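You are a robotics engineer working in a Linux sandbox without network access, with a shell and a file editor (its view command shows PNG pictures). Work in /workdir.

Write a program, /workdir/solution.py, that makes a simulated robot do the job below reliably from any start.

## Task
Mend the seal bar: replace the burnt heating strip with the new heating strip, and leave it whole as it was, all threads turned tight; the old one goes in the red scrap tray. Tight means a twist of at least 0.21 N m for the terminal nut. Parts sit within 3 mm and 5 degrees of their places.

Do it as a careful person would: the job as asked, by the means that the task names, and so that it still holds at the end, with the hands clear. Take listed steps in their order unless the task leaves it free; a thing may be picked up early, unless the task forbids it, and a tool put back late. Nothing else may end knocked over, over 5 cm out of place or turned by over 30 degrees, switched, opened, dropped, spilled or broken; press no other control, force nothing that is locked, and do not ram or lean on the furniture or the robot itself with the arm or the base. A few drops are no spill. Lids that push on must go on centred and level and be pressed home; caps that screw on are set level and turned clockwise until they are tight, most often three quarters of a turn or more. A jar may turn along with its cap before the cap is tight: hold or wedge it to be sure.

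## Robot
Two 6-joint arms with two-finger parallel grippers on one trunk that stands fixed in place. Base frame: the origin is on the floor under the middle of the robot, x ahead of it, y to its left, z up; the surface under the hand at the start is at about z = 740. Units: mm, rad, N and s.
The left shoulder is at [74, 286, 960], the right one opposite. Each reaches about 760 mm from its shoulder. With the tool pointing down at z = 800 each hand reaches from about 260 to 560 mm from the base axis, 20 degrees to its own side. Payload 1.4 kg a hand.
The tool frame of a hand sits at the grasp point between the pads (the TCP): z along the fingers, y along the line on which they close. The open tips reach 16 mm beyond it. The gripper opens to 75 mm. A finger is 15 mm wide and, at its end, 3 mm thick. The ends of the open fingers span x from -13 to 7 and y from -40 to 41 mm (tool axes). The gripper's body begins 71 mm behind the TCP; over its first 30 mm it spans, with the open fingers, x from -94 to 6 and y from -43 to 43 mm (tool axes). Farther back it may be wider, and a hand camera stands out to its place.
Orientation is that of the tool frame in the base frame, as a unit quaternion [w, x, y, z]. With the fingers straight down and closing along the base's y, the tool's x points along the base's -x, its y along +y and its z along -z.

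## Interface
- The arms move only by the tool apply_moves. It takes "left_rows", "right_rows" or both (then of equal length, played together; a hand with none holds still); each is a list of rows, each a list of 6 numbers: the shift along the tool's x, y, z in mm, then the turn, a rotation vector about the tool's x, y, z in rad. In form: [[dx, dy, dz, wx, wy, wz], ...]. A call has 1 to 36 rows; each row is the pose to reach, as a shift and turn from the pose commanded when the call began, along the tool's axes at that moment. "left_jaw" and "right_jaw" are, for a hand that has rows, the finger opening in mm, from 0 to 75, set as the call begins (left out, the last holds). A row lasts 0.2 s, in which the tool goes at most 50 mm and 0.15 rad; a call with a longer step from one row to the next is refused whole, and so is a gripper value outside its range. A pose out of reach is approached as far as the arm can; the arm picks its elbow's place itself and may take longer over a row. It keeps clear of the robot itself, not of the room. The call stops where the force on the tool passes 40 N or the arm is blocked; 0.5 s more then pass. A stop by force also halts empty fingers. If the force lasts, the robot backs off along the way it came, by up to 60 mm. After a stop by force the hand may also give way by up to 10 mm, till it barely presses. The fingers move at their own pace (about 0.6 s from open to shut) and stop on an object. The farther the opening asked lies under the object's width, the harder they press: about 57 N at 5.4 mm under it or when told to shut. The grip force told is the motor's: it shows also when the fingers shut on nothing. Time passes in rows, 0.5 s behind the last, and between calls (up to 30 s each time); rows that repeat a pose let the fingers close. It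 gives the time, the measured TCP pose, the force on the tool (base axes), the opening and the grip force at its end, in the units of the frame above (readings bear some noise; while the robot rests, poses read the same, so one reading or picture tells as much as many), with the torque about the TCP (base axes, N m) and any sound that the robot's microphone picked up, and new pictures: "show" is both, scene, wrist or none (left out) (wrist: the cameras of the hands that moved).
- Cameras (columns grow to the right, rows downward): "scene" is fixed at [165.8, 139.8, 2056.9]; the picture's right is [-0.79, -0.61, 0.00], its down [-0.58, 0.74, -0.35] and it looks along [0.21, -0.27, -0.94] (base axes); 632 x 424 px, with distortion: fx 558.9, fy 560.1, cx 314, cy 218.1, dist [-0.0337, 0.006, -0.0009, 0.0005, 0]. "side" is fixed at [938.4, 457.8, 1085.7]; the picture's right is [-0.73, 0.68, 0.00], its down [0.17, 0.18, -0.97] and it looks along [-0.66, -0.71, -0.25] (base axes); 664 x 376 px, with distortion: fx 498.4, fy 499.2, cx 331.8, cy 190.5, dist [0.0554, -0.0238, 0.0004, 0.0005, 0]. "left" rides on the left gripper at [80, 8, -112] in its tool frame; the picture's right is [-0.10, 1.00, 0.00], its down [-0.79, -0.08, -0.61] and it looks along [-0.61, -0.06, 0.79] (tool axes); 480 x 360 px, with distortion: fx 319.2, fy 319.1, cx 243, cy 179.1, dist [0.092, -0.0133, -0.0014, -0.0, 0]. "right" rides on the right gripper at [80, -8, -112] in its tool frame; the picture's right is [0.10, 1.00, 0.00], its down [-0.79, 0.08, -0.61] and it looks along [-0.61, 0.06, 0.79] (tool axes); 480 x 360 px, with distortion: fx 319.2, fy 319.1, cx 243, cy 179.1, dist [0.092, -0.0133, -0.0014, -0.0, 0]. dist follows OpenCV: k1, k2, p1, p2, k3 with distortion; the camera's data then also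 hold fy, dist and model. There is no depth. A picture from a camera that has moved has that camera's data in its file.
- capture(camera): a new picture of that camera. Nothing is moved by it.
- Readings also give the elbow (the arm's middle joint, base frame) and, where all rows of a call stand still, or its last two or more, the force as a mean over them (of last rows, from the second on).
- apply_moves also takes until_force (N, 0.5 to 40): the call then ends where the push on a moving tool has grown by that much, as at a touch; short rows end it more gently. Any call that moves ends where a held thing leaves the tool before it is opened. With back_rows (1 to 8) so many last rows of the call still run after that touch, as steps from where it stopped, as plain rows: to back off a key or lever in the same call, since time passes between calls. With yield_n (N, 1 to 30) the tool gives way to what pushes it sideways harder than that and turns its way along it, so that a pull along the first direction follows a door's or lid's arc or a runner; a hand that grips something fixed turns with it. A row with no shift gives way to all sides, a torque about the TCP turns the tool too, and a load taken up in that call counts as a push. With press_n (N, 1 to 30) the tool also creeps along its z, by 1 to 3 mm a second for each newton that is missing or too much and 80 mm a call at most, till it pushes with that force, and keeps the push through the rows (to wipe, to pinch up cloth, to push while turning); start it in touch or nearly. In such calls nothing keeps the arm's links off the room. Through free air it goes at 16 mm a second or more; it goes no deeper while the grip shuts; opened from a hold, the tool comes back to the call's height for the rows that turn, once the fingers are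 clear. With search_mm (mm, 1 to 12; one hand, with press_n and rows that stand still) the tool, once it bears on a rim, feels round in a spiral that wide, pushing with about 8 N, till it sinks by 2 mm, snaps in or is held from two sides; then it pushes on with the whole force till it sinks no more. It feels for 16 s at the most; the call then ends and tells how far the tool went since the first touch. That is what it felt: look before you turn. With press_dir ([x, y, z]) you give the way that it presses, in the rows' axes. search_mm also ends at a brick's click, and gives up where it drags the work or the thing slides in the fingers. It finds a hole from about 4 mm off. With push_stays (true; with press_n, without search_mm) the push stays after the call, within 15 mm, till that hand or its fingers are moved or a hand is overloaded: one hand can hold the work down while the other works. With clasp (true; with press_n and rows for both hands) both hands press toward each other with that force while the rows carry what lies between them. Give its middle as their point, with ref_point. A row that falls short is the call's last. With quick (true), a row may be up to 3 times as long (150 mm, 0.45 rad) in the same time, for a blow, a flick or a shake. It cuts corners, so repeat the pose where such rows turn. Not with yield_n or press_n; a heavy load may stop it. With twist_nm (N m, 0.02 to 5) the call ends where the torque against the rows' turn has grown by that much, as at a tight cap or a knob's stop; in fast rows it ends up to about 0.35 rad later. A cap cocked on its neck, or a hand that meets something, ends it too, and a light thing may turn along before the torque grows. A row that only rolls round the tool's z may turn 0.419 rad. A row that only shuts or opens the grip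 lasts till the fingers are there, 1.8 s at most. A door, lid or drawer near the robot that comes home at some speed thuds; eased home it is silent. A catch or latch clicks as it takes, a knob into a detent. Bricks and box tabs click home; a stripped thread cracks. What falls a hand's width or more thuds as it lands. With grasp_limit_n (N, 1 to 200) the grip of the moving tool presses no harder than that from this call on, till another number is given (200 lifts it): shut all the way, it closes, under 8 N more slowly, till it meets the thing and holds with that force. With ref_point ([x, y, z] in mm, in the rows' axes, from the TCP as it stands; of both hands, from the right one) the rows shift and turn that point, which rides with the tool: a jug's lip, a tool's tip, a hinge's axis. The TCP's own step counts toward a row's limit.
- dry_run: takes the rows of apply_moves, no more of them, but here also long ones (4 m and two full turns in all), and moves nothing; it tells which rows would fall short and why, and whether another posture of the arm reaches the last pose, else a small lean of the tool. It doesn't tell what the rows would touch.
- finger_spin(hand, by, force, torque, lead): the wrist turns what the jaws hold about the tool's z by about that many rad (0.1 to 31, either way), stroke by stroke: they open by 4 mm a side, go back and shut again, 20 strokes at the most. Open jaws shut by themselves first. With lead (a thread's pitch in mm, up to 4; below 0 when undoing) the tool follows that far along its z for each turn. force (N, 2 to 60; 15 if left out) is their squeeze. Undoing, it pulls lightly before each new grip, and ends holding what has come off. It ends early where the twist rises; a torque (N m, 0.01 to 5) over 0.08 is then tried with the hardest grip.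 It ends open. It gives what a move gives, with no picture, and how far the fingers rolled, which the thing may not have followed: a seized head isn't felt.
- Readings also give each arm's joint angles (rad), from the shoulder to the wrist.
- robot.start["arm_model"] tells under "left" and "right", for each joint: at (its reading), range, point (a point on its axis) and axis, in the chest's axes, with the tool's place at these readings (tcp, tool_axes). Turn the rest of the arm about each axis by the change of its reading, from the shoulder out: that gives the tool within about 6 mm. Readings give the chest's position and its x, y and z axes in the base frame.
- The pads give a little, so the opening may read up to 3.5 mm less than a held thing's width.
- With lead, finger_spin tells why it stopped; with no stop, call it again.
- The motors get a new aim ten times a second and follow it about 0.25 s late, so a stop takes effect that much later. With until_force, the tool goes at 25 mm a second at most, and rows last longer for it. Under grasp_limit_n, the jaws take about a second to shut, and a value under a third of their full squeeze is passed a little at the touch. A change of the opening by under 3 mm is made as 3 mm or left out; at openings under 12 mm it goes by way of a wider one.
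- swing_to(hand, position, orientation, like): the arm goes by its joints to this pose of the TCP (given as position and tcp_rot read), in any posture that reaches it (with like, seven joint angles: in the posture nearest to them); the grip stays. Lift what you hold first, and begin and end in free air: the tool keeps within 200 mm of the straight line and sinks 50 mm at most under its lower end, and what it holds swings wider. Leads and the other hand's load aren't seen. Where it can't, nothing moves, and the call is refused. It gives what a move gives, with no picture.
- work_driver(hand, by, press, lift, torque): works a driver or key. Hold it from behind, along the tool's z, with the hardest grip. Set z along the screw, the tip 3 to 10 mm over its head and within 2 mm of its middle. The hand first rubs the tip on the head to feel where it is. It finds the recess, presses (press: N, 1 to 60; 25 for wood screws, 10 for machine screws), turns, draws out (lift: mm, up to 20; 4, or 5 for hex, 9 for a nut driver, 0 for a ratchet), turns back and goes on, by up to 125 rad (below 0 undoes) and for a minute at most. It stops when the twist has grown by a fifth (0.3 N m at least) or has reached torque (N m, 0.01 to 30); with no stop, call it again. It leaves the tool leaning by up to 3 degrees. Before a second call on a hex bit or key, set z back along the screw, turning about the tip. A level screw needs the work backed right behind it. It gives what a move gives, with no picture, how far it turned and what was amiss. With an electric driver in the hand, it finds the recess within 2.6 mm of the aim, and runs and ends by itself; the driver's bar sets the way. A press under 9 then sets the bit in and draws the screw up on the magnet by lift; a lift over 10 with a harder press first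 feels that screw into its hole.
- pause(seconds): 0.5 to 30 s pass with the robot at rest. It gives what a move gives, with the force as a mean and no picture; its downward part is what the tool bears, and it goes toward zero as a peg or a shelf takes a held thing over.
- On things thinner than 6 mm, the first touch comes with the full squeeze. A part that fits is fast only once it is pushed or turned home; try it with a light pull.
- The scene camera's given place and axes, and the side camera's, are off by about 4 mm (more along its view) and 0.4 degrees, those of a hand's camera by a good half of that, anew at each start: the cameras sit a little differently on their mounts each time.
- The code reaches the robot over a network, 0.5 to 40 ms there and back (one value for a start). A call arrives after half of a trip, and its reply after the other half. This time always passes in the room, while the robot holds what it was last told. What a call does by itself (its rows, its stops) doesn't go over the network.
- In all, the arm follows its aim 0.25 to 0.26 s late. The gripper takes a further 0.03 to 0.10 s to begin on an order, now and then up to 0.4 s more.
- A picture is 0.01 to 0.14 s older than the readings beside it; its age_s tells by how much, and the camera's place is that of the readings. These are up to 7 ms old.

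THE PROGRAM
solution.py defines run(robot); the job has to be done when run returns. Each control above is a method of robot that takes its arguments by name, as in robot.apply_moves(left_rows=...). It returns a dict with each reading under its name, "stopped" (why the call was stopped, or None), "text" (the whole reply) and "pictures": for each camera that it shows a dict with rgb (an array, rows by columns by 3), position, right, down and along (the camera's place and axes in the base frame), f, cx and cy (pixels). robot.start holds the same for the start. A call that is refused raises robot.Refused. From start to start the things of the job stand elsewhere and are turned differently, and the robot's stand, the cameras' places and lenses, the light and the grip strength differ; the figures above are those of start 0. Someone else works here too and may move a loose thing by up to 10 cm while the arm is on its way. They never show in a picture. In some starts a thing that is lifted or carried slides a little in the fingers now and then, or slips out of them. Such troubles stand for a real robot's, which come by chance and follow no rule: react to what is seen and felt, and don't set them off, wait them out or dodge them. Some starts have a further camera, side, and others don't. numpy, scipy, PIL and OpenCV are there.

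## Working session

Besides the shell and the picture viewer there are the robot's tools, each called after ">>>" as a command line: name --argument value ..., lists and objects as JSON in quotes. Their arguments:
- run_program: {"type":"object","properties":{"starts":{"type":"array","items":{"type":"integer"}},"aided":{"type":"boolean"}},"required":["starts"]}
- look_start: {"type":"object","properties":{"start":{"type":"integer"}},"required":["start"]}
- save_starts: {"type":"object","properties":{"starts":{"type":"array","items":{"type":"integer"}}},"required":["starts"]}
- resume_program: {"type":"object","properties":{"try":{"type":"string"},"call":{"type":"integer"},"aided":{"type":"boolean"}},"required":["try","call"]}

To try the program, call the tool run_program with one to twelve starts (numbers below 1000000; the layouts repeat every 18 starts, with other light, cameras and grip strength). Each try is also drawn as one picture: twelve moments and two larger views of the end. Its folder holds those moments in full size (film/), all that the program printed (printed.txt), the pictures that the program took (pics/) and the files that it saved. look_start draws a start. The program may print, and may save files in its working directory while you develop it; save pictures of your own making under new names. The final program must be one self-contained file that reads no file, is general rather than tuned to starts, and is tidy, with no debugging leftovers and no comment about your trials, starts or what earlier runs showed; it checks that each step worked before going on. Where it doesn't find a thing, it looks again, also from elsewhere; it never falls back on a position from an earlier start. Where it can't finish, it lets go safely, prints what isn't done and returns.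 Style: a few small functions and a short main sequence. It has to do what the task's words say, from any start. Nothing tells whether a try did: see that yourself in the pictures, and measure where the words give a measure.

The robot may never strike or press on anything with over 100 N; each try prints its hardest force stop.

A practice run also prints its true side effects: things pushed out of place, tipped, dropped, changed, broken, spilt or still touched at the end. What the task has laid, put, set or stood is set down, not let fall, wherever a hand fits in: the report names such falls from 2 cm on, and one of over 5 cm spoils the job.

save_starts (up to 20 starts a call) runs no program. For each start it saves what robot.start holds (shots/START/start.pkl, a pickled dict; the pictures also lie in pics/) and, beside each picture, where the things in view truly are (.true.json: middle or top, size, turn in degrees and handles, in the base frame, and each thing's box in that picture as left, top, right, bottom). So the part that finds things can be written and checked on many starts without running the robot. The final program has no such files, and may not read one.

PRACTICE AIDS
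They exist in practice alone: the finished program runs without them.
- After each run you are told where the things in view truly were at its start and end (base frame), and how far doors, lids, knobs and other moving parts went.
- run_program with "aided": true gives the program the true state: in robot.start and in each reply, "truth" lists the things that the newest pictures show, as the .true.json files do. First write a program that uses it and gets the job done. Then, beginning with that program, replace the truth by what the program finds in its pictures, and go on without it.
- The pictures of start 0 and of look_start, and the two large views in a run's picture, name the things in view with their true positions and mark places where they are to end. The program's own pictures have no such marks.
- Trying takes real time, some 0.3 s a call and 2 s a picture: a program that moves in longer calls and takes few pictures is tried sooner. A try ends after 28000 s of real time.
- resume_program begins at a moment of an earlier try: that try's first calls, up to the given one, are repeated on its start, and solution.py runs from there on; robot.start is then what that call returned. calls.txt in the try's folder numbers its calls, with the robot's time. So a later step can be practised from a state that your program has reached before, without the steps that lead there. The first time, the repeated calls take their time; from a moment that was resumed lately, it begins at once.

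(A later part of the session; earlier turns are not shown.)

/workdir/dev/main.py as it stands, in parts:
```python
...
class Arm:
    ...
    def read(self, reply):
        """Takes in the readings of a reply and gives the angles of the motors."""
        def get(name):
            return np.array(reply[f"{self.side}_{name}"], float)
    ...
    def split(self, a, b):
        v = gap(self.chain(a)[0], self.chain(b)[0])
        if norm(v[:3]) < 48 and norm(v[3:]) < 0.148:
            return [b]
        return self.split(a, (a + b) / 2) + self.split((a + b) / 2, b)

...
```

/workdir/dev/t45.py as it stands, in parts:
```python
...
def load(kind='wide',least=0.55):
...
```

>>> run_program --starts '[70000,70001,70002,70003,70004,70005,70006,70007,70008,70009,70010,70011]'

```text
start 70000: the program ran to its end; ended at 1301 s after 513 calls; force stops 0; side effects: none; picture: runs/075_start70000/film.png
truly, at the start (base frame, mm): new heating strip middle [479.0, -227.0, 756.0], turned -141.0 degrees; non-stick cover middle [368.0, -206.0, 775.0], turned -135.0 degrees; end clamp middle [475.0, -99.0, 787.0], turned -135.0 degrees; end clamp middle [262.0, -312.0, 787.0], turned 45.0 degrees; terminal nut middle [480.0, -94.0, 802.0], turned -135.0 degrees; terminal nut middle [257.0, -318.0, 802.0], turned -135.0 degrees; burnt heating strip middle [368.0, -206.0, 778.0], turned -135.0 degrees; scrap top [359.0, -60.0, 744.0], turned -137.0 degrees; red scrap tray middle [359.0, -60.0, 752.0], turned -137.0 degrees; seal bar middle [368.0, -206.0, 775.0], turned -135.0 degrees; leaflet middle [519.0, -480.0, 873.0], turned -136.0 degrees; strip rest middle [495.0, -247.0, 747.0], turned -141.0 degrees; figure seven type block middle [104.0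, -596.0, 761.0], turned -135.0 degrees; type tray middle [16.0, -544.0, 746.0], turned -135.0 degrees
truly, at the end (base frame, mm): new heating strip middle [369.0, -206.0, 778.0], turned -135.0 degrees; non-stick cover middle [370.0, -206.0, 775.0], turned -135.0 degrees; end clamp middle [476.0, -100.0, 787.0], turned -135.0 degrees; end clamp middle [261.0, -313.0, 787.0], turned 47.0 degrees; terminal nut middle [480.0, -95.0, 802.0], turned 147.0 degrees; terminal nut middle [257.0, -318.0, 802.0], turned -63.0 degrees; burnt heating strip middle [361.0, -64.0, 746.0], turned -137.0 degrees; scrap top [363.0, -64.0, 744.0], turned -137.0 degrees; figure eight type block middle [57.0, -549.0, 761.0], turned -135.0 degrees; figure six type block middle [10.0, -503.0, 761.0], turned -135.0 degrees; figure seven type block middle [104.0, -596.0, 761.0], turned -135.0 degrees; figure two type block middle [22.0, -585.0, 761.0], turned -135.0 degrees; slash type block middle [-25.0, -538.0, 761.0], turned -135.0 degrees; type tray middle [16.0, -544.0, 746.0], turned -135.0 degrees; figure four type block middle [68.0, -631.0, 761.0], turned -135.0 degrees; slash type block middle [-72.0, -491.0, 761.0], turned -135.0 degrees
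the cover is not midway between the studs
the clamp has turned under the nut

start 70001: the program ran to its end; ended at 1318 s after 504 calls; force stops 0; side effects: none; picture: runs/075_start70001/film.png
truly, at the start (base frame, mm): new heating strip middle [405.0, -215.0, 756.0], turned -137.0 degrees; non-stick cover middle [368.0, -135.0, 775.0], turned -135.0 degrees; end clamp middle [475.0, -29.0, 787.0], turned -135.0 degrees; end clamp middle [262.0, -242.0, 787.0], turned 45.0 degrees; terminal nut middle [480.0, -23.0, 802.0], turned -135.0 degrees; terminal nut middle [257.0, -247.0, 802.0], turned -135.0 degrees; burnt heating strip middle [368.0, -135.0, 778.0], turned -135.0 degrees; scrap top [309.0, -32.0, 744.0], turned -131.0 degrees; red scrap tray middle [309.0, -32.0, 752.0], turned -131.0 degrees; strip rest middle [422.0, -233.0, 747.0], turned -137.0 degrees; seal bar middle [368.0, -135.0, 775.0], turned -135.0 degrees; leaflet middle [639.0, -287.0, 873.0], turned -133.0 degrees; figure seven type block middle [104.0, -525.0, 761.0], turned -135.0 degrees; figure eight type block middle [57.0, -479.0, 761.0], turned -135.0 degrees; type tray middle [16.0, -473.0, 746.0], turned -135.0 degrees
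truly, at the end (base frame, mm): new heating strip middle [368.0, -136.0, 778.0], turned -135.0 degrees; non-stick cover middle [370.0, -134.0, 775.0], turned -135.0 degrees; end clamp middle [475.0, -29.0, 787.0], turned -135.0 degrees; end clamp middle [262.0, -242.0, 787.0], turned 46.0 degrees; terminal nut middle [480.0, -24.0, 802.0], turned -176.0 degrees; terminal nut middle [257.0, -247.0, 802.0], turned -179.0 degrees; burnt heating strip middle [308.0, -34.0, 746.0], turned -131.0 degrees; scrap top [306.0, -30.0, 744.0], turned -131.0 degrees; figure eight type block middle [57.0, -479.0, 761.0], turned -135.0 degrees; figure seven type block middle [104.0, -525.0, 761.0], turned -135.0 degrees; figure two type block middle [22.0, -514.0, 761.0], turned -135.0 degrees; figure four type block middle [68.0, -561.0, 761.0], turned -135.0 degrees; type tray middle [16.0, -473.0, 746.0], turned -135.0 degrees; type holder middle [-169.0, -658.0, 761.0], turned -135.0 degrees; clamp frame middle [-67.0, -761.0, 750.0], turned -135.0 degrees; red scrap tray middle [306.0, -30.0, 752.0], turned -131.0 degrees
the clamp has turned under the nut

start 70002: the program ran to its end; ended at 1212 s after 449 calls; force stops 0; side effects: none; picture: runs/075_start70002/film.png
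truly, at the start (base frame, mm): new heating strip middle [526.0, -239.0, 756.0], turned -132.0 degrees; non-stick cover middle [439.0, -206.0, 775.0], turned -135.0 degrees; end clamp middle [546.0, -99.0, 787.0], turned -135.0 degrees; end clamp middle [333.0, -312.0, 787.0], turned 45.0 degrees; terminal nut middle [551.0, -94.0, 802.0], turned -135.0 degrees; terminal nut middle [327.0, -318.0, 802.0], turned -135.0 degrees; burnt heating strip middle [439.0, -206.0, 778.0], turned -135.0 degrees; scrap top [377.0, -72.0, 744.0], turned -139.0 degrees; red scrap tray middle [377.0, -72.0, 752.0], turned -139.0 degrees; seal bar middle [439.0, -206.0, 775.0], turned -135.0 degrees; strip rest middle [544.0, -256.0, 747.0], turned -132.0 degrees; leaflet middle [582.0, -495.0, 873.0], turned -142.0 degrees; figure eight type block middle [128.0, -549.0, 761.0], turned -135.0 degrees; figure seven type block middle [175.0, -596.0, 761.0], turned -135.0 degrees; figure six type block middle [81.0, -503.0, 761.0], turned -135.0 degrees; type tray middle [87.0, -544.0, 746.0], turned -135.0 degrees
truly, at the end (base frame, mm): new heating strip middle [439.0, -206.0, 778.0], turned -135.0 degrees; non-stick cover middle [440.0, -206.0, 775.0], turned -135.0 degrees; end clamp middle [547.0, -100.0, 787.0], turned -137.0 degrees; end clamp middle [333.0, -313.0, 787.0], turned 43.0 degrees; terminal nut middle [551.0, -94.0, 802.0], turned -173.0 degrees; terminal nut middle [327.0, -317.0, 802.0], turned 168.0 degrees; burnt heating strip middle [380.0, -75.0, 746.0], turned -140.0 degrees; scrap top [380.0, -75.0, 744.0], turned -139.0 degrees; figure six type block middle [81.0, -503.0, 761.0], turned -135.0 degrees; slash type block middle [46.0, -538.0, 761.0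], turned -135.0 degrees; figure eight type block middle [128.0, -549.0, 761.0], turned -135.0 degrees; slash type block middle [-1.0, -491.0, 761.0], turned -135.0 degrees; figure two type block middle [93.0, -585.0, 761.0], turned -135.0 degrees; type tray middle [87.0, -544.0, 746.0], turned -135.0 degrees; figure seven type block middle [175.0, -596.0, 761.0], turned -135.0 degrees; figure four type block middle [139.0, -631.0, 761.0], turned -135.0 degrees

start 70003: the program ran to its end; ended at 1302 s after 480 calls; force stops 0; side effects: none; picture: runs/075_start70003/film.png
truly, at the start (base frame, mm): new heating strip middle [451.0, -179.0, 756.0], turned -130.0 degrees; non-stick cover middle [439.0, -64.0, 775.0], turned -135.0 degrees; end clamp middle [546.0, 42.0, 787.0], turned -135.0 degrees; end clamp middle [333.0, -171.0, 787.0], turned 45.0 degrees; terminal nut middle [551.0, 47.0, 802.0], turned -135.0 degrees; terminal nut middle [327.0, -176.0, 802.0], turned -135.0 degrees; burnt heating strip middle [439.0, -64.0, 778.0], turned -135.0 degrees; scrap top [342.0, 28.0, 744.0], turned -135.0 degrees; red scrap tray middle [342.0, 28.0, 752.0], turned -135.0 degrees; strip rest middle [470.0, -195.0, 747.0], turned -130.0 degrees; seal bar middle [439.0, -64.0, 775.0], turned -135.0 degrees; leaflet middle [641.0, -307.0, 873.0], turned -131.0 degrees; figure seven type block middle [175.0, -455.0, 761.0], turned -135.0 degrees; type tray middle [87.0, -402.0, 746.0], turned -135.0 degrees; figure four type block middle [139.0, -490.0, 761.0], turned -135.0 degrees
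truly, at the end (base frame, mm): new heating strip middle [440.0, -65.0, 778.0], turned -135.0 degrees; non-stick cover middle [439.0, -64.0, 775.0], turned -135.0 degrees; end clamp middle [547.0, 42.0, 787.0], turned -135.0 degrees; end clamp middle [332.0, -171.0, 787.0], turned 46.0 degrees; terminal nut middle [551.0, 47.0, 802.0], turned 116.0 degrees; terminal nut middle [327.0, -176.0, 802.0], turned 160.0 degrees; burnt heating strip middle [345.0, 23.0, 746.0], turned -135.0 degrees; scrap top [345.0, 24.0, 744.0], turned -135.0 degrees; figure four type block middle [139.0, -490.0, 761.0], turned -135.0 degrees; figure seven type block middle [175.0, -455.0, 761.0], turned -135.0 degrees; type tray middle [87.0, -402.0, 746.0], turned -135.0 degrees; type holder middle [-98.0, -588.0, 761.0], turned -135.0 degrees; clamp frame middle [4.0, -690.0, 750.0], turned -135.0 degrees; leaflet middle [145.0, -831.0, 873.0], turned -135.0 degrees; red scrap tray middle [345.0, 24.0, 752.0], turned -135.0 degrees

start 70004: the program ran to its end; ended at 1435 s after 546 calls; force stops 0; side effects: none; picture: runs/075_start70004/film.png
truly, at the start (base frame, mm): new heating strip middle [434.0, -194.0, 756.0], turned -136.0 degrees; non-stick cover middle [368.0, -135.0, 775.0], turned -135.0 degrees; end clamp middle [475.0, -29.0, 787.0], turned -135.0 degrees; end clamp middle [262.0, -242.0, 787.0], turned 45.0 degrees; terminal nut middle [480.0, -23.0, 802.0], turned -135.0 degrees; terminal nut middle [257.0, -247.0, 802.0], turned -135.0 degrees; scrap top [300.0, -38.0, 744.0], turned -140.0 degrees; seal bar middle [368.0, -135.0, 775.0], turned -135.0 degrees; red scrap tray middle [300.0, -38.0, 752.0], turned -140.0 degrees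; strip rest middle [452.0, -212.0, 747.0], turned -136.0 degrees; leaflet middle [638.0, -306.0, 873.0], turned -145.0 degrees; figure eight type block middle [57.0, -479.0, 761.0], turned -135.0 degrees
truly, at the end (base frame, mm): new heating strip middle [368.0, -136.0, 778.0], turned -135.0 degrees; non-stick cover middle [371.0, -135.0, 775.0], turned -135.0 degrees; end clamp middle [475.0, -29.0, 787.0], turned -135.0 degrees; end clamp middle [261.0, -242.0, 787.0], turned 47.0 degrees; terminal nut middle [480.0, -24.0, 802.0], turned 133.0 degrees; terminal nut middle [256.0, -247.0, 802.0], turned -177.0 degrees; burnt heating strip middle [303.0, -38.0, 746.0], turned -140.0 degrees; scrap top [301.0, -40.0, 744.0], turned -140.0 degrees; figure eight type block middle [57.0, -479.0, 761.0], turned -135.0 degrees; figure seven type block middle [104.0, -525.0, 761.0], turned -135.0 degrees; figure two type block middle [22.0, -514.0, 761.0], turned -135.0 degrees; figure four type block middle [68.0, -561.0, 761.0], turned -135.0 degrees; slash type block middle [-25.0, -467.0, 761.0], turned -135.0 degrees; type tray middle [16.0, -473.0, 746.0], turned -135.0 degrees; type holder middle [-169.0, -658.0, 761.0], turned -135.0 degrees; clamp frame middle [-67.0, -761.0, 750.0], turned -135.0 degrees
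the terminal nut is not seen at its place
the clamp has turned under the nut

start 70005: the program ran to its end; ended at 1354 s after 501 calls; force stops 0; side effects: none; picture: runs/075_start70005/film.png
truly, at the start (base frame, mm): new heating strip middle [423.0, -275.0, 756.0], turned -139.0 degrees; non-stick cover middle [368.0, -206.0, 775.0], turned -135.0 degrees; end clamp middle [475.0, -99.0, 787.0], turned -135.0 degrees; end clamp middle [262.0, -312.0, 787.0], turned 45.0 degrees; terminal nut middle [480.0, -94.0, 802.0], turned -135.0 degrees; terminal nut middle [257.0, -318.0, 802.0], turned -135.0 degrees; burnt heating strip middle [368.0, -206.0, 778.0], turned -135.0 degrees; scrap top [294.0, -117.0, 744.0], turned -142.0 degrees; seal bar middle [368.0, -206.0, 775.0], turned -135.0 degrees; strip rest middle [440.0, -294.0, 747.0], turned -139.0 degrees; red scrap tray middle [294.0, -117.0, 752.0], turned -142.0 degrees; leaflet middle [584.0, -421.0, 873.0], turned -137.0 degrees; figure eight type block middle [57.0, -549.0, 761.0], turned -135.0 degrees; figure seven type block middle [104.0, -596.0, 761.0], turned -135.0 degrees; figure six type block middle [10.0, -503.0, 761.0], turned -135.0 degrees; type tray middle [16.0, -544.0, 746.0], turned -135.0 degrees
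truly, at the end (base frame, mm): new heating strip middle [369.0, -205.0, 778.0], turned -135.0 degrees; non-stick cover middle [368.0, -205.0, 775.0], turned -135.0 degrees; end clamp middle [475.0, -99.0, 787.0], turned -135.0 degrees; end clamp middle [262.0, -312.0, 787.0], turned 45.0 degrees; terminal nut middle [481.0, -94.0, 802.0], turned -165.0 degrees; terminal nut middle [257.0, -317.0, 802.0], turned 104.0 degrees; burnt heating strip middle [295.0, -118.0, 746.0], turned -143.0 degrees; scrap top [295.0, -119.0, 744.0], turned -143.0 degrees; figure six type block middle [10.0, -503.0, 761.0], turned -135.0 degrees; figure eight type block middle [57.0, -549.0, 761.0], turned -135.0 degrees; slash type block middle [-25.0, -538.0, 761.0], turned -135.0 degrees; figure two type block middle [22.0, -585.0, 761.0], turned -135.0 degrees; figure seven type block middle [104.0, -596.0, 761.0], turned -135.0 degrees; type tray middle [16.0, -544.0, 746.0], turned -135.0 degrees; slash type block middle [-72.0, -491.0, 761.0], turned -135.0 degrees; figure four type block middle [68.0, -631.0, 761.0], turned -135.0 degrees
stopped in row 6 (right hand): the held thing left the tool; the commanded pose is now the measured one
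stopped in row 6 (right hand): the held thing left the tool; the commanded pose is now the measured one

start 70006: the program ran to its end; ended at 1270 s after 496 calls; force stops 0; side effects: none; picture: runs/075_start70006/film.png
truly, at the start (base frame, mm): new heating strip middle [443.0, -176.0, 756.0], turned -134.0 degrees; non-stick cover middle [368.0, -135.0, 775.0], turned -135.0 degrees; end clamp middle [475.0, -29.0, 787.0], turned -135.0 degrees; end clamp middle [262.0, -242.0, 787.0], turned 45.0 degrees; terminal nut middle [480.0, -23.0, 802.0], turned -135.0 degrees; terminal nut middle [257.0, -247.0, 802.0], turned -135.0 degrees; scrap top [215.0, -108.0, 744.0], turned -142.0 degrees; seal bar middle [368.0, -135.0, 775.0], turned -135.0 degrees; strip rest middle [461.0, -194.0, 747.0], turned -134.0 degrees; leaflet middle [606.0, -345.0, 873.0], turned -132.0 degrees; red scrap tray middle [215.0, -108.0, 752.0], turned -142.0 degrees; figure seven type block middle [104.0, -525.0, 761.0], turned -135.0 degrees; figure eight type block middle [57.0, -479.0, 761.0], turned -135.0 degrees; figure four type block middle [68.0, -561.0, 761.0], turned -135.0 degrees; type tray middle [16.0, -473.0, 746.0], turned -135.0 degrees
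truly, at the end (base frame, mm): new heating strip middle [368.0, -135.0, 778.0], turned -135.0 degrees; non-stick cover middle [369.0, -135.0, 775.0], turned -135.0 degrees; end clamp middle [475.0, -28.0, 787.0], turned -135.0 degrees; end clamp middle [262.0, -242.0, 787.0], turned 45.0 degrees; terminal nut middle [481.0, -24.0, 802.0], turned 160.0 degrees; terminal nut middle [257.0, -247.0, 802.0], turned 176.0 degrees; burnt heating strip middle [217.0, -106.0, 746.0], turned -142.0 degrees; scrap top [215.0, -107.0, 744.0], turned -142.0 degrees; figure eight type block middle [57.0, -479.0, 761.0], turned -135.0 degrees; figure seven type block middle [104.0, -525.0, 761.0], turned -135.0 degrees; figure two type block middle [22.0, -514.0, 761.0], turned -135.0 degrees; figure four type block middle [68.0, -561.0, 761.0], turned -135.0 degrees; type tray middle [16.0, -473.0, 746.0], turned -135.0 degrees; type holder middle [-169.0, -658.0, 761.0], turned -135.0 degrees; clamp frame middle [-67.0, -761.0, 750.0], turned -135.0 degrees; leaflet middle [74.0, -901.0, 873.0], turned -135.0 degrees
the cover is not midway between the studs

start 70007: the program ran to its end; ended at 1381 s after 527 calls; force stops 0; side effects: none; picture: runs/075_start70007/film.png
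truly, at the start (base frame, mm): new heating strip middle [436.0, 104.0, 756.0], turned -92.0 degrees; non-stick cover middle [356.0, 115.0, 775.0], turned -90.0 degrees; end clamp middle [356.0, 265.0, 787.0], turned -90.0 degrees; end clamp middle [356.0, -35.0, 787.0], turned 90.0 degrees; terminal nut middle [356.0, 273.0, 802.0], turned -90.0 degrees; terminal nut middle [356.0, -43.0, 802.0], turned -90.0 degrees; scrap top [238.0, -4.0, 744.0], turned -79.0 degrees; red scrap tray middle [238.0, -4.0, 752.0], turned -79.0 degrees; seal bar middle [356.0, 115.0, 775.0], turned -90.0 degrees; strip rest middle [461.0, 104.0, 747.0], turned -92.0 degrees; figure six type block middle [313.0, -348.0, 761.0], turned -90.0 degrees; figure eight type block middle [379.0, -348.0, 761.0], turned -90.0 degrees; leaflet middle [659.0, 156.0, 873.0], turned -89.0 degrees; type tray middle [346.0, -373.0, 746.0], turned -90.0 degrees; figure seven type block middle [445.0, -348.0, 761.0], turned -90.0 degrees
truly, at the end (base frame, mm): new heating strip middle [357.0, 114.0, 778.0], turned -90.0 degrees; non-stick cover middle [357.0, 113.0, 775.0], turned -90.0 degrees; end clamp middle [356.0, 266.0, 787.0], turned -92.0 degrees; end clamp middle [357.0, -36.0, 787.0], turned 89.0 degrees; terminal nut middle [357.0, 273.0, 802.0], turned -158.0 degrees; terminal nut middle [356.0, -43.0, 802.0], turned -164.0 degrees; burnt heating strip middle [243.0, -1.0, 746.0], turned -79.0 degrees; scrap top [243.0, -3.0, 744.0], turned -79.0 degrees; frame nut middle [216.0, -485.0, 748.0], turned 90.0 degrees; seal bar middle [356.0, 115.0, 775.0], turned -90.0 degrees; slash type block middle [313.0, -398.0, 761.0], turned -90.0 degrees; figure six type block middle [313.0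, -348.0, 761.0], turned -90.0 degrees; strip rest middle [461.0, 104.0, 747.0], turned -91.0 degrees; type holder middle [346.0, -635.0, 761.0], turned -90.0 degrees; red scrap tray middle [243.0, -3.0, 752.0], turned -79.0 degrees; type tray middle [346.0, -373.0, 746.0], turned -90.0 degrees
the clamp has turned under the nut

start 70008: the program ran to its end; ended at 1381 s after 538 calls; force stops 0; side effects: none; picture: runs/075_start70008/film.png
truly, at the start (base frame, mm): new heating strip middle [537.0, -245.0, 756.0], turned -132.0 degrees; non-stick cover middle [510.0, -135.0, 775.0], turned -135.0 degrees; end clamp middle [616.0, -29.0, 787.0], turned -135.0 degrees; end clamp middle [403.0, -242.0, 787.0], turned 45.0 degrees; terminal nut middle [622.0, -23.0, 802.0], turned -135.0 degrees; terminal nut middle [398.0, -247.0, 802.0], turned -135.0 degrees; scrap top [457.0, 7.0, 744.0], turned -137.0 degrees; seal bar middle [510.0, -135.0, 775.0], turned -135.0 degrees; figure six type block middle [152.0, -432.0, 761.0], turned -135.0 degrees; dash type block middle [105.0, -385.0, 761.0], turned -135.0 degrees; strip rest middle [556.0, -261.0, 747.0], turned -132.0 degrees; figure eight type block middle [199.0, -479.0, 761.0], turned -135.0 degrees; red scrap tray middle [457.0, 7.0, 752.0], turned -137.0 degrees; type tray middle [158.0, -473.0, 746.0], turned -135.0 degrees; figure seven type block middle [245.0, -525.0, 761.0], turned -135.0 degrees; slash type block middle [117.0, -467.0, 761.0], turned -135.0 degrees
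truly, at the end (base frame, mm): new heating strip middle [510.0, -135.0, 778.0], turned -135.0 degrees; non-stick cover middle [510.0, -134.0, 775.0], turned -135.0 degrees; end clamp middle [617.0, -28.0, 787.0], turned -136.0 degrees; end clamp middle [403.0, -242.0, 787.0], turned 45.0 degrees; terminal nut middle [622.0, -24.0, 802.0], turned 12.0 degrees; terminal nut middle [398.0, -247.0, 802.0], turned 171.0 degrees; burnt heating strip middle [461.0, 9.0, 746.0], turned -137.0 degrees; scrap top [460.0, 8.0, 744.0], turned -137.0 degrees; slash type block middle [117.0, -467.0, 761.0], turned -135.0 degrees; figure two type block middle [163.0, -514.0, 761.0], turned -135.0 degrees; figure six type block middle [152.0, -432.0, 761.0], turned -135.0 degrees; dash type block middle [105.0, -385.0, 761.0], turned -135.0 degrees; figure eight type block middle [199.0, -479.0, 761.0], turned -135.0 degrees; type tray middle [158.0, -473.0, 746.0], turned -135.0 degrees; figure four type block middle [210.0, -561.0, 761.0], turned -135.0 degrees; figure seven type block middle [245.0, -525.0, 761.0], turned -135.0 degrees
the end clamp is not seen at its place

start 70009: the program ran to its end; ended at 1237 s after 454 calls; force stops 0; side effects: none; picture: runs/075_start70009/film.png
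truly, at the start (base frame, mm): new heating strip middle [416.0, -196.0, 756.0], turned -134.0 degrees; non-stick cover middle [368.0, -135.0, 775.0], turned -135.0 degrees; end clamp middle [475.0, -29.0, 787.0], turned -135.0 degrees; end clamp middle [262.0, -242.0, 787.0], turned 45.0 degrees; terminal nut middle [480.0, -23.0, 802.0], turned -135.0 degrees; terminal nut middle [257.0, -247.0, 802.0], turned -135.0 degrees; scrap top [362.0, 19.0, 744.0], turned -142.0 degrees; seal bar middle [368.0, -135.0, 775.0], turned -135.0 degrees; strip rest middle [434.0, -214.0, 747.0], turned -134.0 degrees; red scrap tray middle [362.0, 19.0, 752.0], turned -142.0 degrees; leaflet middle [622.0, -306.0, 873.0], turned -130.0 degrees
truly, at the end (base frame, mm): new heating strip middle [368.0, -135.0, 778.0], turned -135.0 degrees; non-stick cover middle [369.0, -136.0, 775.0], turned -135.0 degrees; end clamp middle [475.0, -29.0, 787.0], turned -135.0 degrees; end clamp middle [261.0, -242.0, 787.0], turned 46.0 degrees; terminal nut middle [480.0, -24.0, 802.0], turned 171.0 degrees; terminal nut middle [256.0, -247.0, 802.0], turned 143.0 degrees; burnt heating strip middle [365.0, 19.0, 746.0], turned -142.0 degrees; scrap top [362.0, 19.0, 744.0], turned -142.0 degrees; figure eight type block middle [57.0, -479.0, 761.0], turned -135.0 degrees; figure seven type block middle [104.0, -525.0, 761.0], turned -135.0 degrees; figure two type block middle [22.0, -514.0, 761.0], turned -135.0 degrees; figure four type block middle [68.0, -561.0, 761.0], turned -135.0 degrees; slash type block middle [-25.0, -467.0, 761.0], turned -135.0 degrees; type tray middle [16.0, -473.0, 746.0], turned -135.0 degrees; red scrap tray middle [362.0, 19.0, 752.0], turned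 -142.0 degrees; type holder middle [-169.0, -658.0, 761.0], turned -135.0 degrees

start 70010: the program ran to its end; ended at 1638 s after 659 calls; force stops 0; side effects: none; picture: runs/075_start70010/film.png
truly, at the start (base frame, mm): new heating strip middle [470.0, -163.0, 756.0], turned -134.0 degrees; non-stick cover middle [439.0, -64.0, 775.0], turned -135.0 degrees; end clamp middle [546.0, 42.0, 787.0], turned -135.0 degrees; end clamp middle [333.0, -171.0, 787.0], turned 45.0 degrees; terminal nut middle [551.0, 47.0, 802.0], turned -135.0 degrees; terminal nut middle [327.0, -176.0, 802.0], turned -135.0 degrees; scrap top [409.0, 74.0, 744.0], turned -138.0 degrees; red scrap tray middle [409.0, 74.0, 752.0], turned -138.0 degrees; seal bar middle [439.0, -64.0, 775.0], turned -135.0 degrees; strip rest middle [488.0, -181.0, 747.0], turned -134.0 degrees; figure seven type block middle [175.0, -455.0, 761.0], turned -135.0 degrees; type tray middle [87.0, -402.0, 746.0], turned -135.0 degrees; leaflet middle [662.0, -247.0, 873.0], turned -134.0 degrees; figure four type block middle [139.0, -490.0, 761.0], turned -135.0 degrees
truly, at the end (base frame, mm): new heating strip middle [439.0, -65.0, 778.0], turned -135.0 degrees; non-stick cover middle [438.0, -66.0, 775.0], turned -135.0 degrees; end clamp middle [545.0, 42.0, 787.0], turned -137.0 degrees; end clamp middle [332.0, -172.0, 787.0], turned 47.0 degrees; terminal nut middle [551.0, 46.0, 802.0], turned 116.0 degrees; terminal nut middle [327.0, -176.0, 802.0], turned 167.0 degrees; burnt heating strip middle [407.0, 71.0, 746.0], turned -138.0 degrees; scrap top [411.0, 71.0, 744.0], turned -137.0 degrees; figure four type block middle [139.0, -490.0, 761.0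], turned -135.0 degrees; figure seven type block middle [175.0, -455.0, 761.0], turned -135.0 degrees; type tray middle [87.0, -402.0, 746.0], turned -135.0 degrees; type holder middle [-98.0, -588.0, 761.0], turned -135.0 degrees; clamp frame middle [4.0, -690.0, 750.0], turned -135.0 degrees; red scrap tray middle [411.0, 71.0, 752.0], turned -137.0 degrees; leaflet middle [145.0, -831.0, 873.0], turned -135.0 degrees
the clamp has turned under the nut
the fingers missed the nut
the clamp has turned under the nut
the clamp has turned under the nut
the fingers missed the nut

start 70011: the program ran to its end; ended at 1213 s after 441 calls; force stops 0; side effects: none; picture: runs/075_start70011/film.png
truly, at the start (base frame, mm): new heating strip middle [503.0, -250.0, 756.0], turned -136.0 degrees; non-stick cover middle [368.0, -206.0, 775.0], turned -135.0 degrees; end clamp middle [475.0, -99.0, 787.0], turned -135.0 degrees; end clamp middle [262.0, -312.0, 787.0], turned 45.0 degrees; terminal nut middle [480.0, -94.0, 802.0], turned -135.0 degrees; terminal nut middle [257.0, -318.0, 802.0], turned -135.0 degrees; scrap top [343.0, -47.0, 744.0], turned -142.0 degrees; red scrap tray middle [343.0, -47.0, 752.0], turned -142.0 degrees; seal bar middle [368.0, -206.0, 775.0], turned -135.0 degrees; strip rest middle [520.0, -267.0, 747.0], turned -136.0 degrees; leaflet middle [673.0, -358.0, 873.0], turned -136.0 degrees; figure eight type block middle [57.0, -549.0, 761.0], turned -135.0 degrees; figure seven type block middle [104.0, -596.0, 761.0], turned -135.0 degrees
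truly, at the end (base frame, mm): new heating strip middle [368.0, -207.0, 778.0], turned -135.0 degrees; non-stick cover middle [369.0, -207.0, 775.0], turned -135.0 degrees; end clamp middle [476.0, -100.0, 787.0], turned -136.0 degrees; end clamp middle [261.0, -313.0, 787.0], turned 44.0 degrees; terminal nut middle [480.0, -95.0, 802.0], turned 167.0 degrees; terminal nut middle [256.0, -318.0, 802.0], turned 132.0 degrees; burnt heating strip middle [344.0, -52.0, 746.0], turned -142.0 degrees; scrap top [346.0, -51.0, 744.0], turned -143.0 degrees; figure eight type block middle [57.0, -549.0, 761.0], turned -135.0 degrees; figure six type block middle [10.0, -503.0, 761.0], turned -135.0 degrees; figure two type block middle [22.0, -585.0, 761.0], turned -135.0 degrees; figure seven type block middle [104.0, -596.0, 761.0], turned -135.0 degrees; slash type block middle [-25.0, -538.0, 761.0], turned -135.0 degrees; type tray middle [16.0, -544.0, 746.0], turned -135.0 degrees; figure four type block middle [68.0, -631.0, 761.0], turned -135.0 degrees; slash type block middle [-72.0, -491.0, 761.0], turned -135.0 degrees
```

```bash
cd /workdir/runs && for r in 047 048 052 053 054 055 066 074 075; do echo -n "$r: $(grep -l 'clamp has turned' ${r}_*/printed.txt | wc -l)/$(ls -d ${r}_* | wc -l)  "; done; echo; cd ../dev; cat > t101.py <<'E'
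"clamp yaw (truth, relative to the bar) through the tightening steps"
import pickle,glob,re,sys
for d in sorted(x for a in sys.argv[1:] for x in glob.glob('/workdir/runs/%s*'%a)):
    t=open(d+'/dbg.txt').read()
    if 'STEP 14' not in t: continue
    log=pickle.load(open(d+'/log.pkl','rb'));S={int(m[0]):int(m[1]) for m in re.findall(r'STEP (\d+) .* n=(\d+)',t)};S[15]=9999
    nuts=[x for x in log[0]['r']['truth'] if x['name']=='end clamp'];o=[]
    for k in 11,12,13,14:
        tr={}
        for l in log:
            if S[k]<l['n']<=S[k+1] and l['r'].get('pictures'):
                for c in l['r']['truth']:
                    if c['name']=='end clamp':
                        i=min((0,1),key=lambda i:abs(nuts[i]['centre'][1]-c['centre'][1]));y=round((c['yaw']-nuts[i]['yaw']+180)%360-180)
                        s=tr.setdefault(i,[])
                        if not s or abs(s[-1]-y)>1: s.append(y)
        lean=re.findall(r'face (\w)\w+ lean (\d+) (\d+)',t.split('STEP %d '%k)[1].split('STEP')[0])
        if k%2==0 or any(len(v)>1 for v in tr.values()): o.append('S%d %s %s'%(k,' '.join(lean[0]) if lean else '',[v for v in tr.values() if len(v)>1]))
    print(d[14:],' | '.join(o))
E
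python t101.py 066 074 054 053
```

```text
047: 2/12  048: 4/12  052: 3/10  053: 3/12  054: 1/12  055: 6/12  066: 6/12  074: 1/12  075: 5/12  
053_start419 S12 r 0 19 [] | S14 l 0 19 []
053_start504 S12 r 38 19 [[0, -4]] | S14 r 0 19 [[-4, 1]]
053_start505 S12 l 38 17 [] | S14 r 0 19 []
053_start506 S12 r 22 19 [] | S13  [[0, 2]] | S14 r 0 19 []
053_start507 S12 r 22 19 [] | S14 r 0 19 []
053_start509 S12 r 0 19 [[0, -12], [-1, 11, 0]] | S14 l 0 19 [[-13, 0]]
053_start512 S11  [[0, 4]] | S12 l 45 17 [[4, -1]] | S14 r 0 19 []
053_start514 S12 r 0 19 [] | S14 l 0 19 []
053_start516 S11  [[0, -2]] | S12 r 12 19 [[-1, 1]] | S14 l 22 19 []
053_start519 S12 r 45 15 [] | S14 r 0 19 []
053_start527 S12 r 0 19 [] | S14 l 0 19 []
054_start510 S12 r 45 9 [] | S14 r 0 19 []
054_start541 S12 l 38 17 [] | S14 r 0 19 []
054_start542 S12 r 22 19 [] | S14 r 0 19 []
054_start543 S12 r 22 19 [] | S14 r 0 19 []
054_start544 S12 r 22 19 [] | S14 r 0 19 []
054_start547 S12 r 22 19 [] | S14 r 0 19 []
054_start548 S12 l 45 17 [] | S14 r 0 19 []
054_start549 S12 r 12 19 [[0, -2]] | S14 r 0 19 []
054_start551 S11  [[-1, 1]] | S12 l 45 19 [[1, -1]] | S14 r 0 19 []
054_start552 S12 r 12 19 [[2, 4]] | S14 l 12 19 [[4, 0]]
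054_start555 S12 r 45 15 [] | S14 r 0 19 []
054_start556 S12 r 12 19 [] | S14 r 0 19 []
066_start3000 S12 r 12 19 [[0, 2]] | S13  [[2, 4]] | S14 l 22 19 [[4, 0]]
066_start3001 S12 r 38 17 [] | S14 r 0 19 []
066_start3002 S12 l 38 18 [] | S14 r 0 19 []
066_start3003 S12 r 45 15 [[0, 21]] | S14 r 0 19 [[21, -1]]
066_start3004 S11  [[0, -2]] | S12 r 12 19 [] | S14 r 0 19 []
066_start3005 S12 r 22 19 [] | S14 r 0 19 []
066_start3006 S12 r 38 19 [[1, -18]] | S14 r 0 19 [[-18, 9, 1]]
066_start3007 S12 l 45 19 [] | S14 r 0 19 []
066_start3011 S12 r 0 19 [[0, -2, 0], [0, -34, 2]] | S14 l 0 19 []
066_start3012 S12 r 45 10 [] | S13  [[0, 2]] | S14 r 0 19 []
066_start3015 S11  [[0, -17]] | S12 r 12 19 [[-17, 1]] | S14 r 0 19 []
066_start3016 S12 r 0 19 [[0, -3]] | S14 l 0 19 [[-4, 0]]
074_start3996 S12 r 38 19 [] | S14 r 0 19 []
074_start3997 S12 l 45 19 [] | S14 r 0 19 []
074_start3998 S12 r 22 19 [] | S13  [[-1, 2]] | S14 r 0 19 []
074_start3999 S12 r 22 19 [] | S14 r 0 19 []
074_start4001 S12 r 0 19 [[0, -2]] | S13  [[-1, 1]] | S14 l 12 19 []
074_start4002 S12 r 45 11 [] | S14 r 0 19 []
074_start4005 S12 r 12 19 [[0, 12]] | S14 r 0 19 [[11, -2]]
074_start4006 S11  [[0, -2]] | S12 r 0 19 [] | S14 l 0 19 []
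074_start4007 S12 l 45 19 [[0, -2]] | S14 r 0 19 []
074_start4008 S12 r 12 19 [] | S14 l 12 19 []
074_start4009 S12 r 38 17 [] | S14 r 0 19 []
074_start4011 S12 r 45 15 [] | S14 r 0 19 []
```

```bash
cd /workdir && ls && cmp solution.py dev/main.py && echo same && grep -n "^def \|^class \|    def " dev/main.py | sed -n 1,200p
```

```text
dev
pics
runs
shots
solution.py
start0
view
same
42:class Mishap(Exception):
48:def pose(p=(0, 0, 0), turn=(0, 0, 0)):
55:def flat(x=0.0, y=0.0, z=0.0, yaw=0.0):
60:def pinch(p, heading=0.0, lean=0.0):
65:def gap(A, B):
70:def nudge(T, v):
74:def heading_of(T):
78:def up(T, height):
82:def carry(T, points):
86:def unit(v):
90:def dot(a, b):
94:def levered(v):
99:def cell_of(p):
104:def depth_in(area):
109:def leeway(*sigma):
114:def loose(mm, degrees):
126:def tone(colour):
130:class Solid:
133:    def __init__(self, corners, colour, spacing=3.0):
147:def box(x, y, z, colour, spacing=3.0):
151:def disc(x, radius, z, colour):
156:def finger(side):
190:def lengthwise(xs, z):
195:class Part:
202:    def __init__(self, name, solids, place=None, turns=2, falls=(), span=(), grips=(), spare=(), core=(0, 0, 0),
214:    def at(self, place):
219:    def moved(self, motion):
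222:    def corners(self):
225:    def width(self, grip):
228:    def resting(self, place, level):
232:    def upright(self):
237:    def fallen(self):
243:class View:
246:    def __init__(self, pic, place=None):
251:    def pixels(self, xy):
260:    def shows(self, xy):
264:    def sample(self, image, xy):
267:    def slope(self, blur):
276:    def rays(self, z, cells=MAP):
281:    def from_above(self, z):
288:    def bare(self):
293:    def drawn(self, parts, rays):
300:def cast(camera, parts, xy):
322:class Outline:
325:    def __init__(self, view, movers, others):
351:    def match(self, xy, blur, pick=slice(None)):
358:    def motion(self, frame):
365:    def measure(self, reach):
376:    def guess(self, frame, root, tries):
392:def fit(view, movers, others, frame, doubt, tries=600):
415:def wary_fit(view, movers, others, frame, narrow, wide, margin):
422:def likely_places(view, movers, odds, backdrop=None):
448:def search(view, movers, others, odds):
458:class Errors:
467:    def __init__(self):
471:    def kinship(self, a, b):
478:    def mean(self, state):
481:    def doubt(self, state):
485:    def learn(self, state, error, noise):
492:class Arm:
499:    def __init__(self, robot, side, waiting):
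513:    def chain(self, q):
523:    def solve(self, goal, q, rounds=30):
537:    def bearing(self, p):
540:    def strain(self, T, heights):
558:    def effort(self, T, heights):
565:    def read(self, reply):
567:        def get(name):
576:    def halt(self, reply):
580:    def state(self, q):
587:    def where(self):
590:    def misread(self, T, q):
594:    def place_load(self):
598:    def pinches(self):
602:    def holds(self):
605:    def unload(self, place):
611:    def holding(self, place, z=0.0, spot=(0, 0), rise=0.0, sway=0.0):
618:    def hand(self):
622:    def polar(self, T):
629:    def poses(self, rows):
637:    def route(self, start, goal, spine=((0, 0, 0),)):
655:    def track(self, goals, pace):
670:    def led(self, path):
680:    def split(self, a, b):
686:    def send(self, aims, **options):
706:    def move(self, *goals, pace=35.0, jaw=None, twist=None):
718:    def goto(self, *goals, **options):
725:    def travel(self, goal, **options):
730:    def rise(self, pace=20.0):
736:    def folded(self, bearing):
739:    def tuck(self, aside=0.0):
746:    def picture(self):
757:    def doubt(self):
760:    def learn(self, seen, info, doubt):
767:    def orient(self, firm, slack, others):
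780:    def sight(self, movers, others, doubt, tries=600, least=SEEN):
793:    def sight_load(self, others):
795:        def tried(slide):
818:class Bench:
821:    def __init__(self, robot):
844:    def but(self, *parts):
847:    def whim(self):
851:    def heights(self, *ignored):
861:    def cramped(self, arm):
867:    def tops(self, points, ignored):
872:    def hover(self, part, place):
879:    def spots(self, part):
888:    def overviews(self):
896:    def find(self, movers, near=None, views=()):
909:    def survey(self):
920:    def chart(self, bare):
929:    def look(self, arm, *targets):
954:    def doubt(self, part, mm=4):
965:    def likeliest(self, arm, part, doubt, guesses):
967:        def tried(T):
977:    def pin(self, arm, part, doubt, least):
985:    def vantages(self, arms, part, points, away):
995:    def peer(self, part, points):
1005:    def hanging(self, part):
1012:    def examine(self, part):
1031:    def use(self, arm, p):
1046:    def crowding(self, part, T):
1054:    def plan(self, part, support, places):
1057:        def awkward(T, cramped):    # a long part had better not be swung round
1061:        def ranked(cramped):
1083:    def cost(self, part, support, places):
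1088:    def approach(self, arm, part, grip, margin=16):
1105:    def take(self, arm, part, grip):
1118:    def let_go(self, arm, part):
1127:    def put(self, arm, support, place):
1129:        def over(height, slid=1.0):
1148:    def offset(self, part, seat):
1152:    def poised(self, arm, seat, height, spot=(0, 0), far=None, sway=0.0):
1158:    def tap(self, arm, seat, rim, last, spot):
1163:    def sink(self, arm, seat, rim, last, middle):
1173:    def descend(self, arm, seat, floor):
1197:    def thread(self, arm, seat):
1215:    def centre(self, arm, seat):
1227:    def check_far_end(self, part):
1235:    def transfer(self, part, support, places):
1253:    def deliver(self, part, support, place):
1266:    def park(self, part):
1275:    def scrapped(self):
1278:    def scrap(self):
1286:    def refit(self, part):
1291:    def sweep(self, nut, way):
1309:    def face(self, nut, way):
1321:    def deepened(self, nut, grips):
1325:    def stroke(self, arm, nut, grips, twist=None):
1335:    def swing_back(self, arm, nut, grips):
1341:    def nut_height(self, arm, nut, *others):
1347:    def unscrew(self, nut, turns):
1359:    def take_off(self, nut):
1365:    def askew(self, clamp):
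1368:    def straighten(self, clamp):
1376:    def creep(self, arm, nut, end):
1389:    def tighten(self, nut, clamp):
1412:    def withdraw(self, but=None):
1417:    def note_drop(self, arm):
1424:    def free_hands(self):
1443:    def track_down(self, part):
1445:        def backdrop(z):
1462:    def retrieve(self, part):
1476:    def tumbles(self, arm, part):
1497:    def tumble(self, part):
1506:    def rub(self, arm, part, grip, way):
1518:    def drag_clear(self, part, arm, grip, turn):
1520:        def cost(shift):
1535:    def roll(self, cover):
1545:    def persist(self, step, *parts):
1560:def steps_of(bench):
1572:def run(robot):
```

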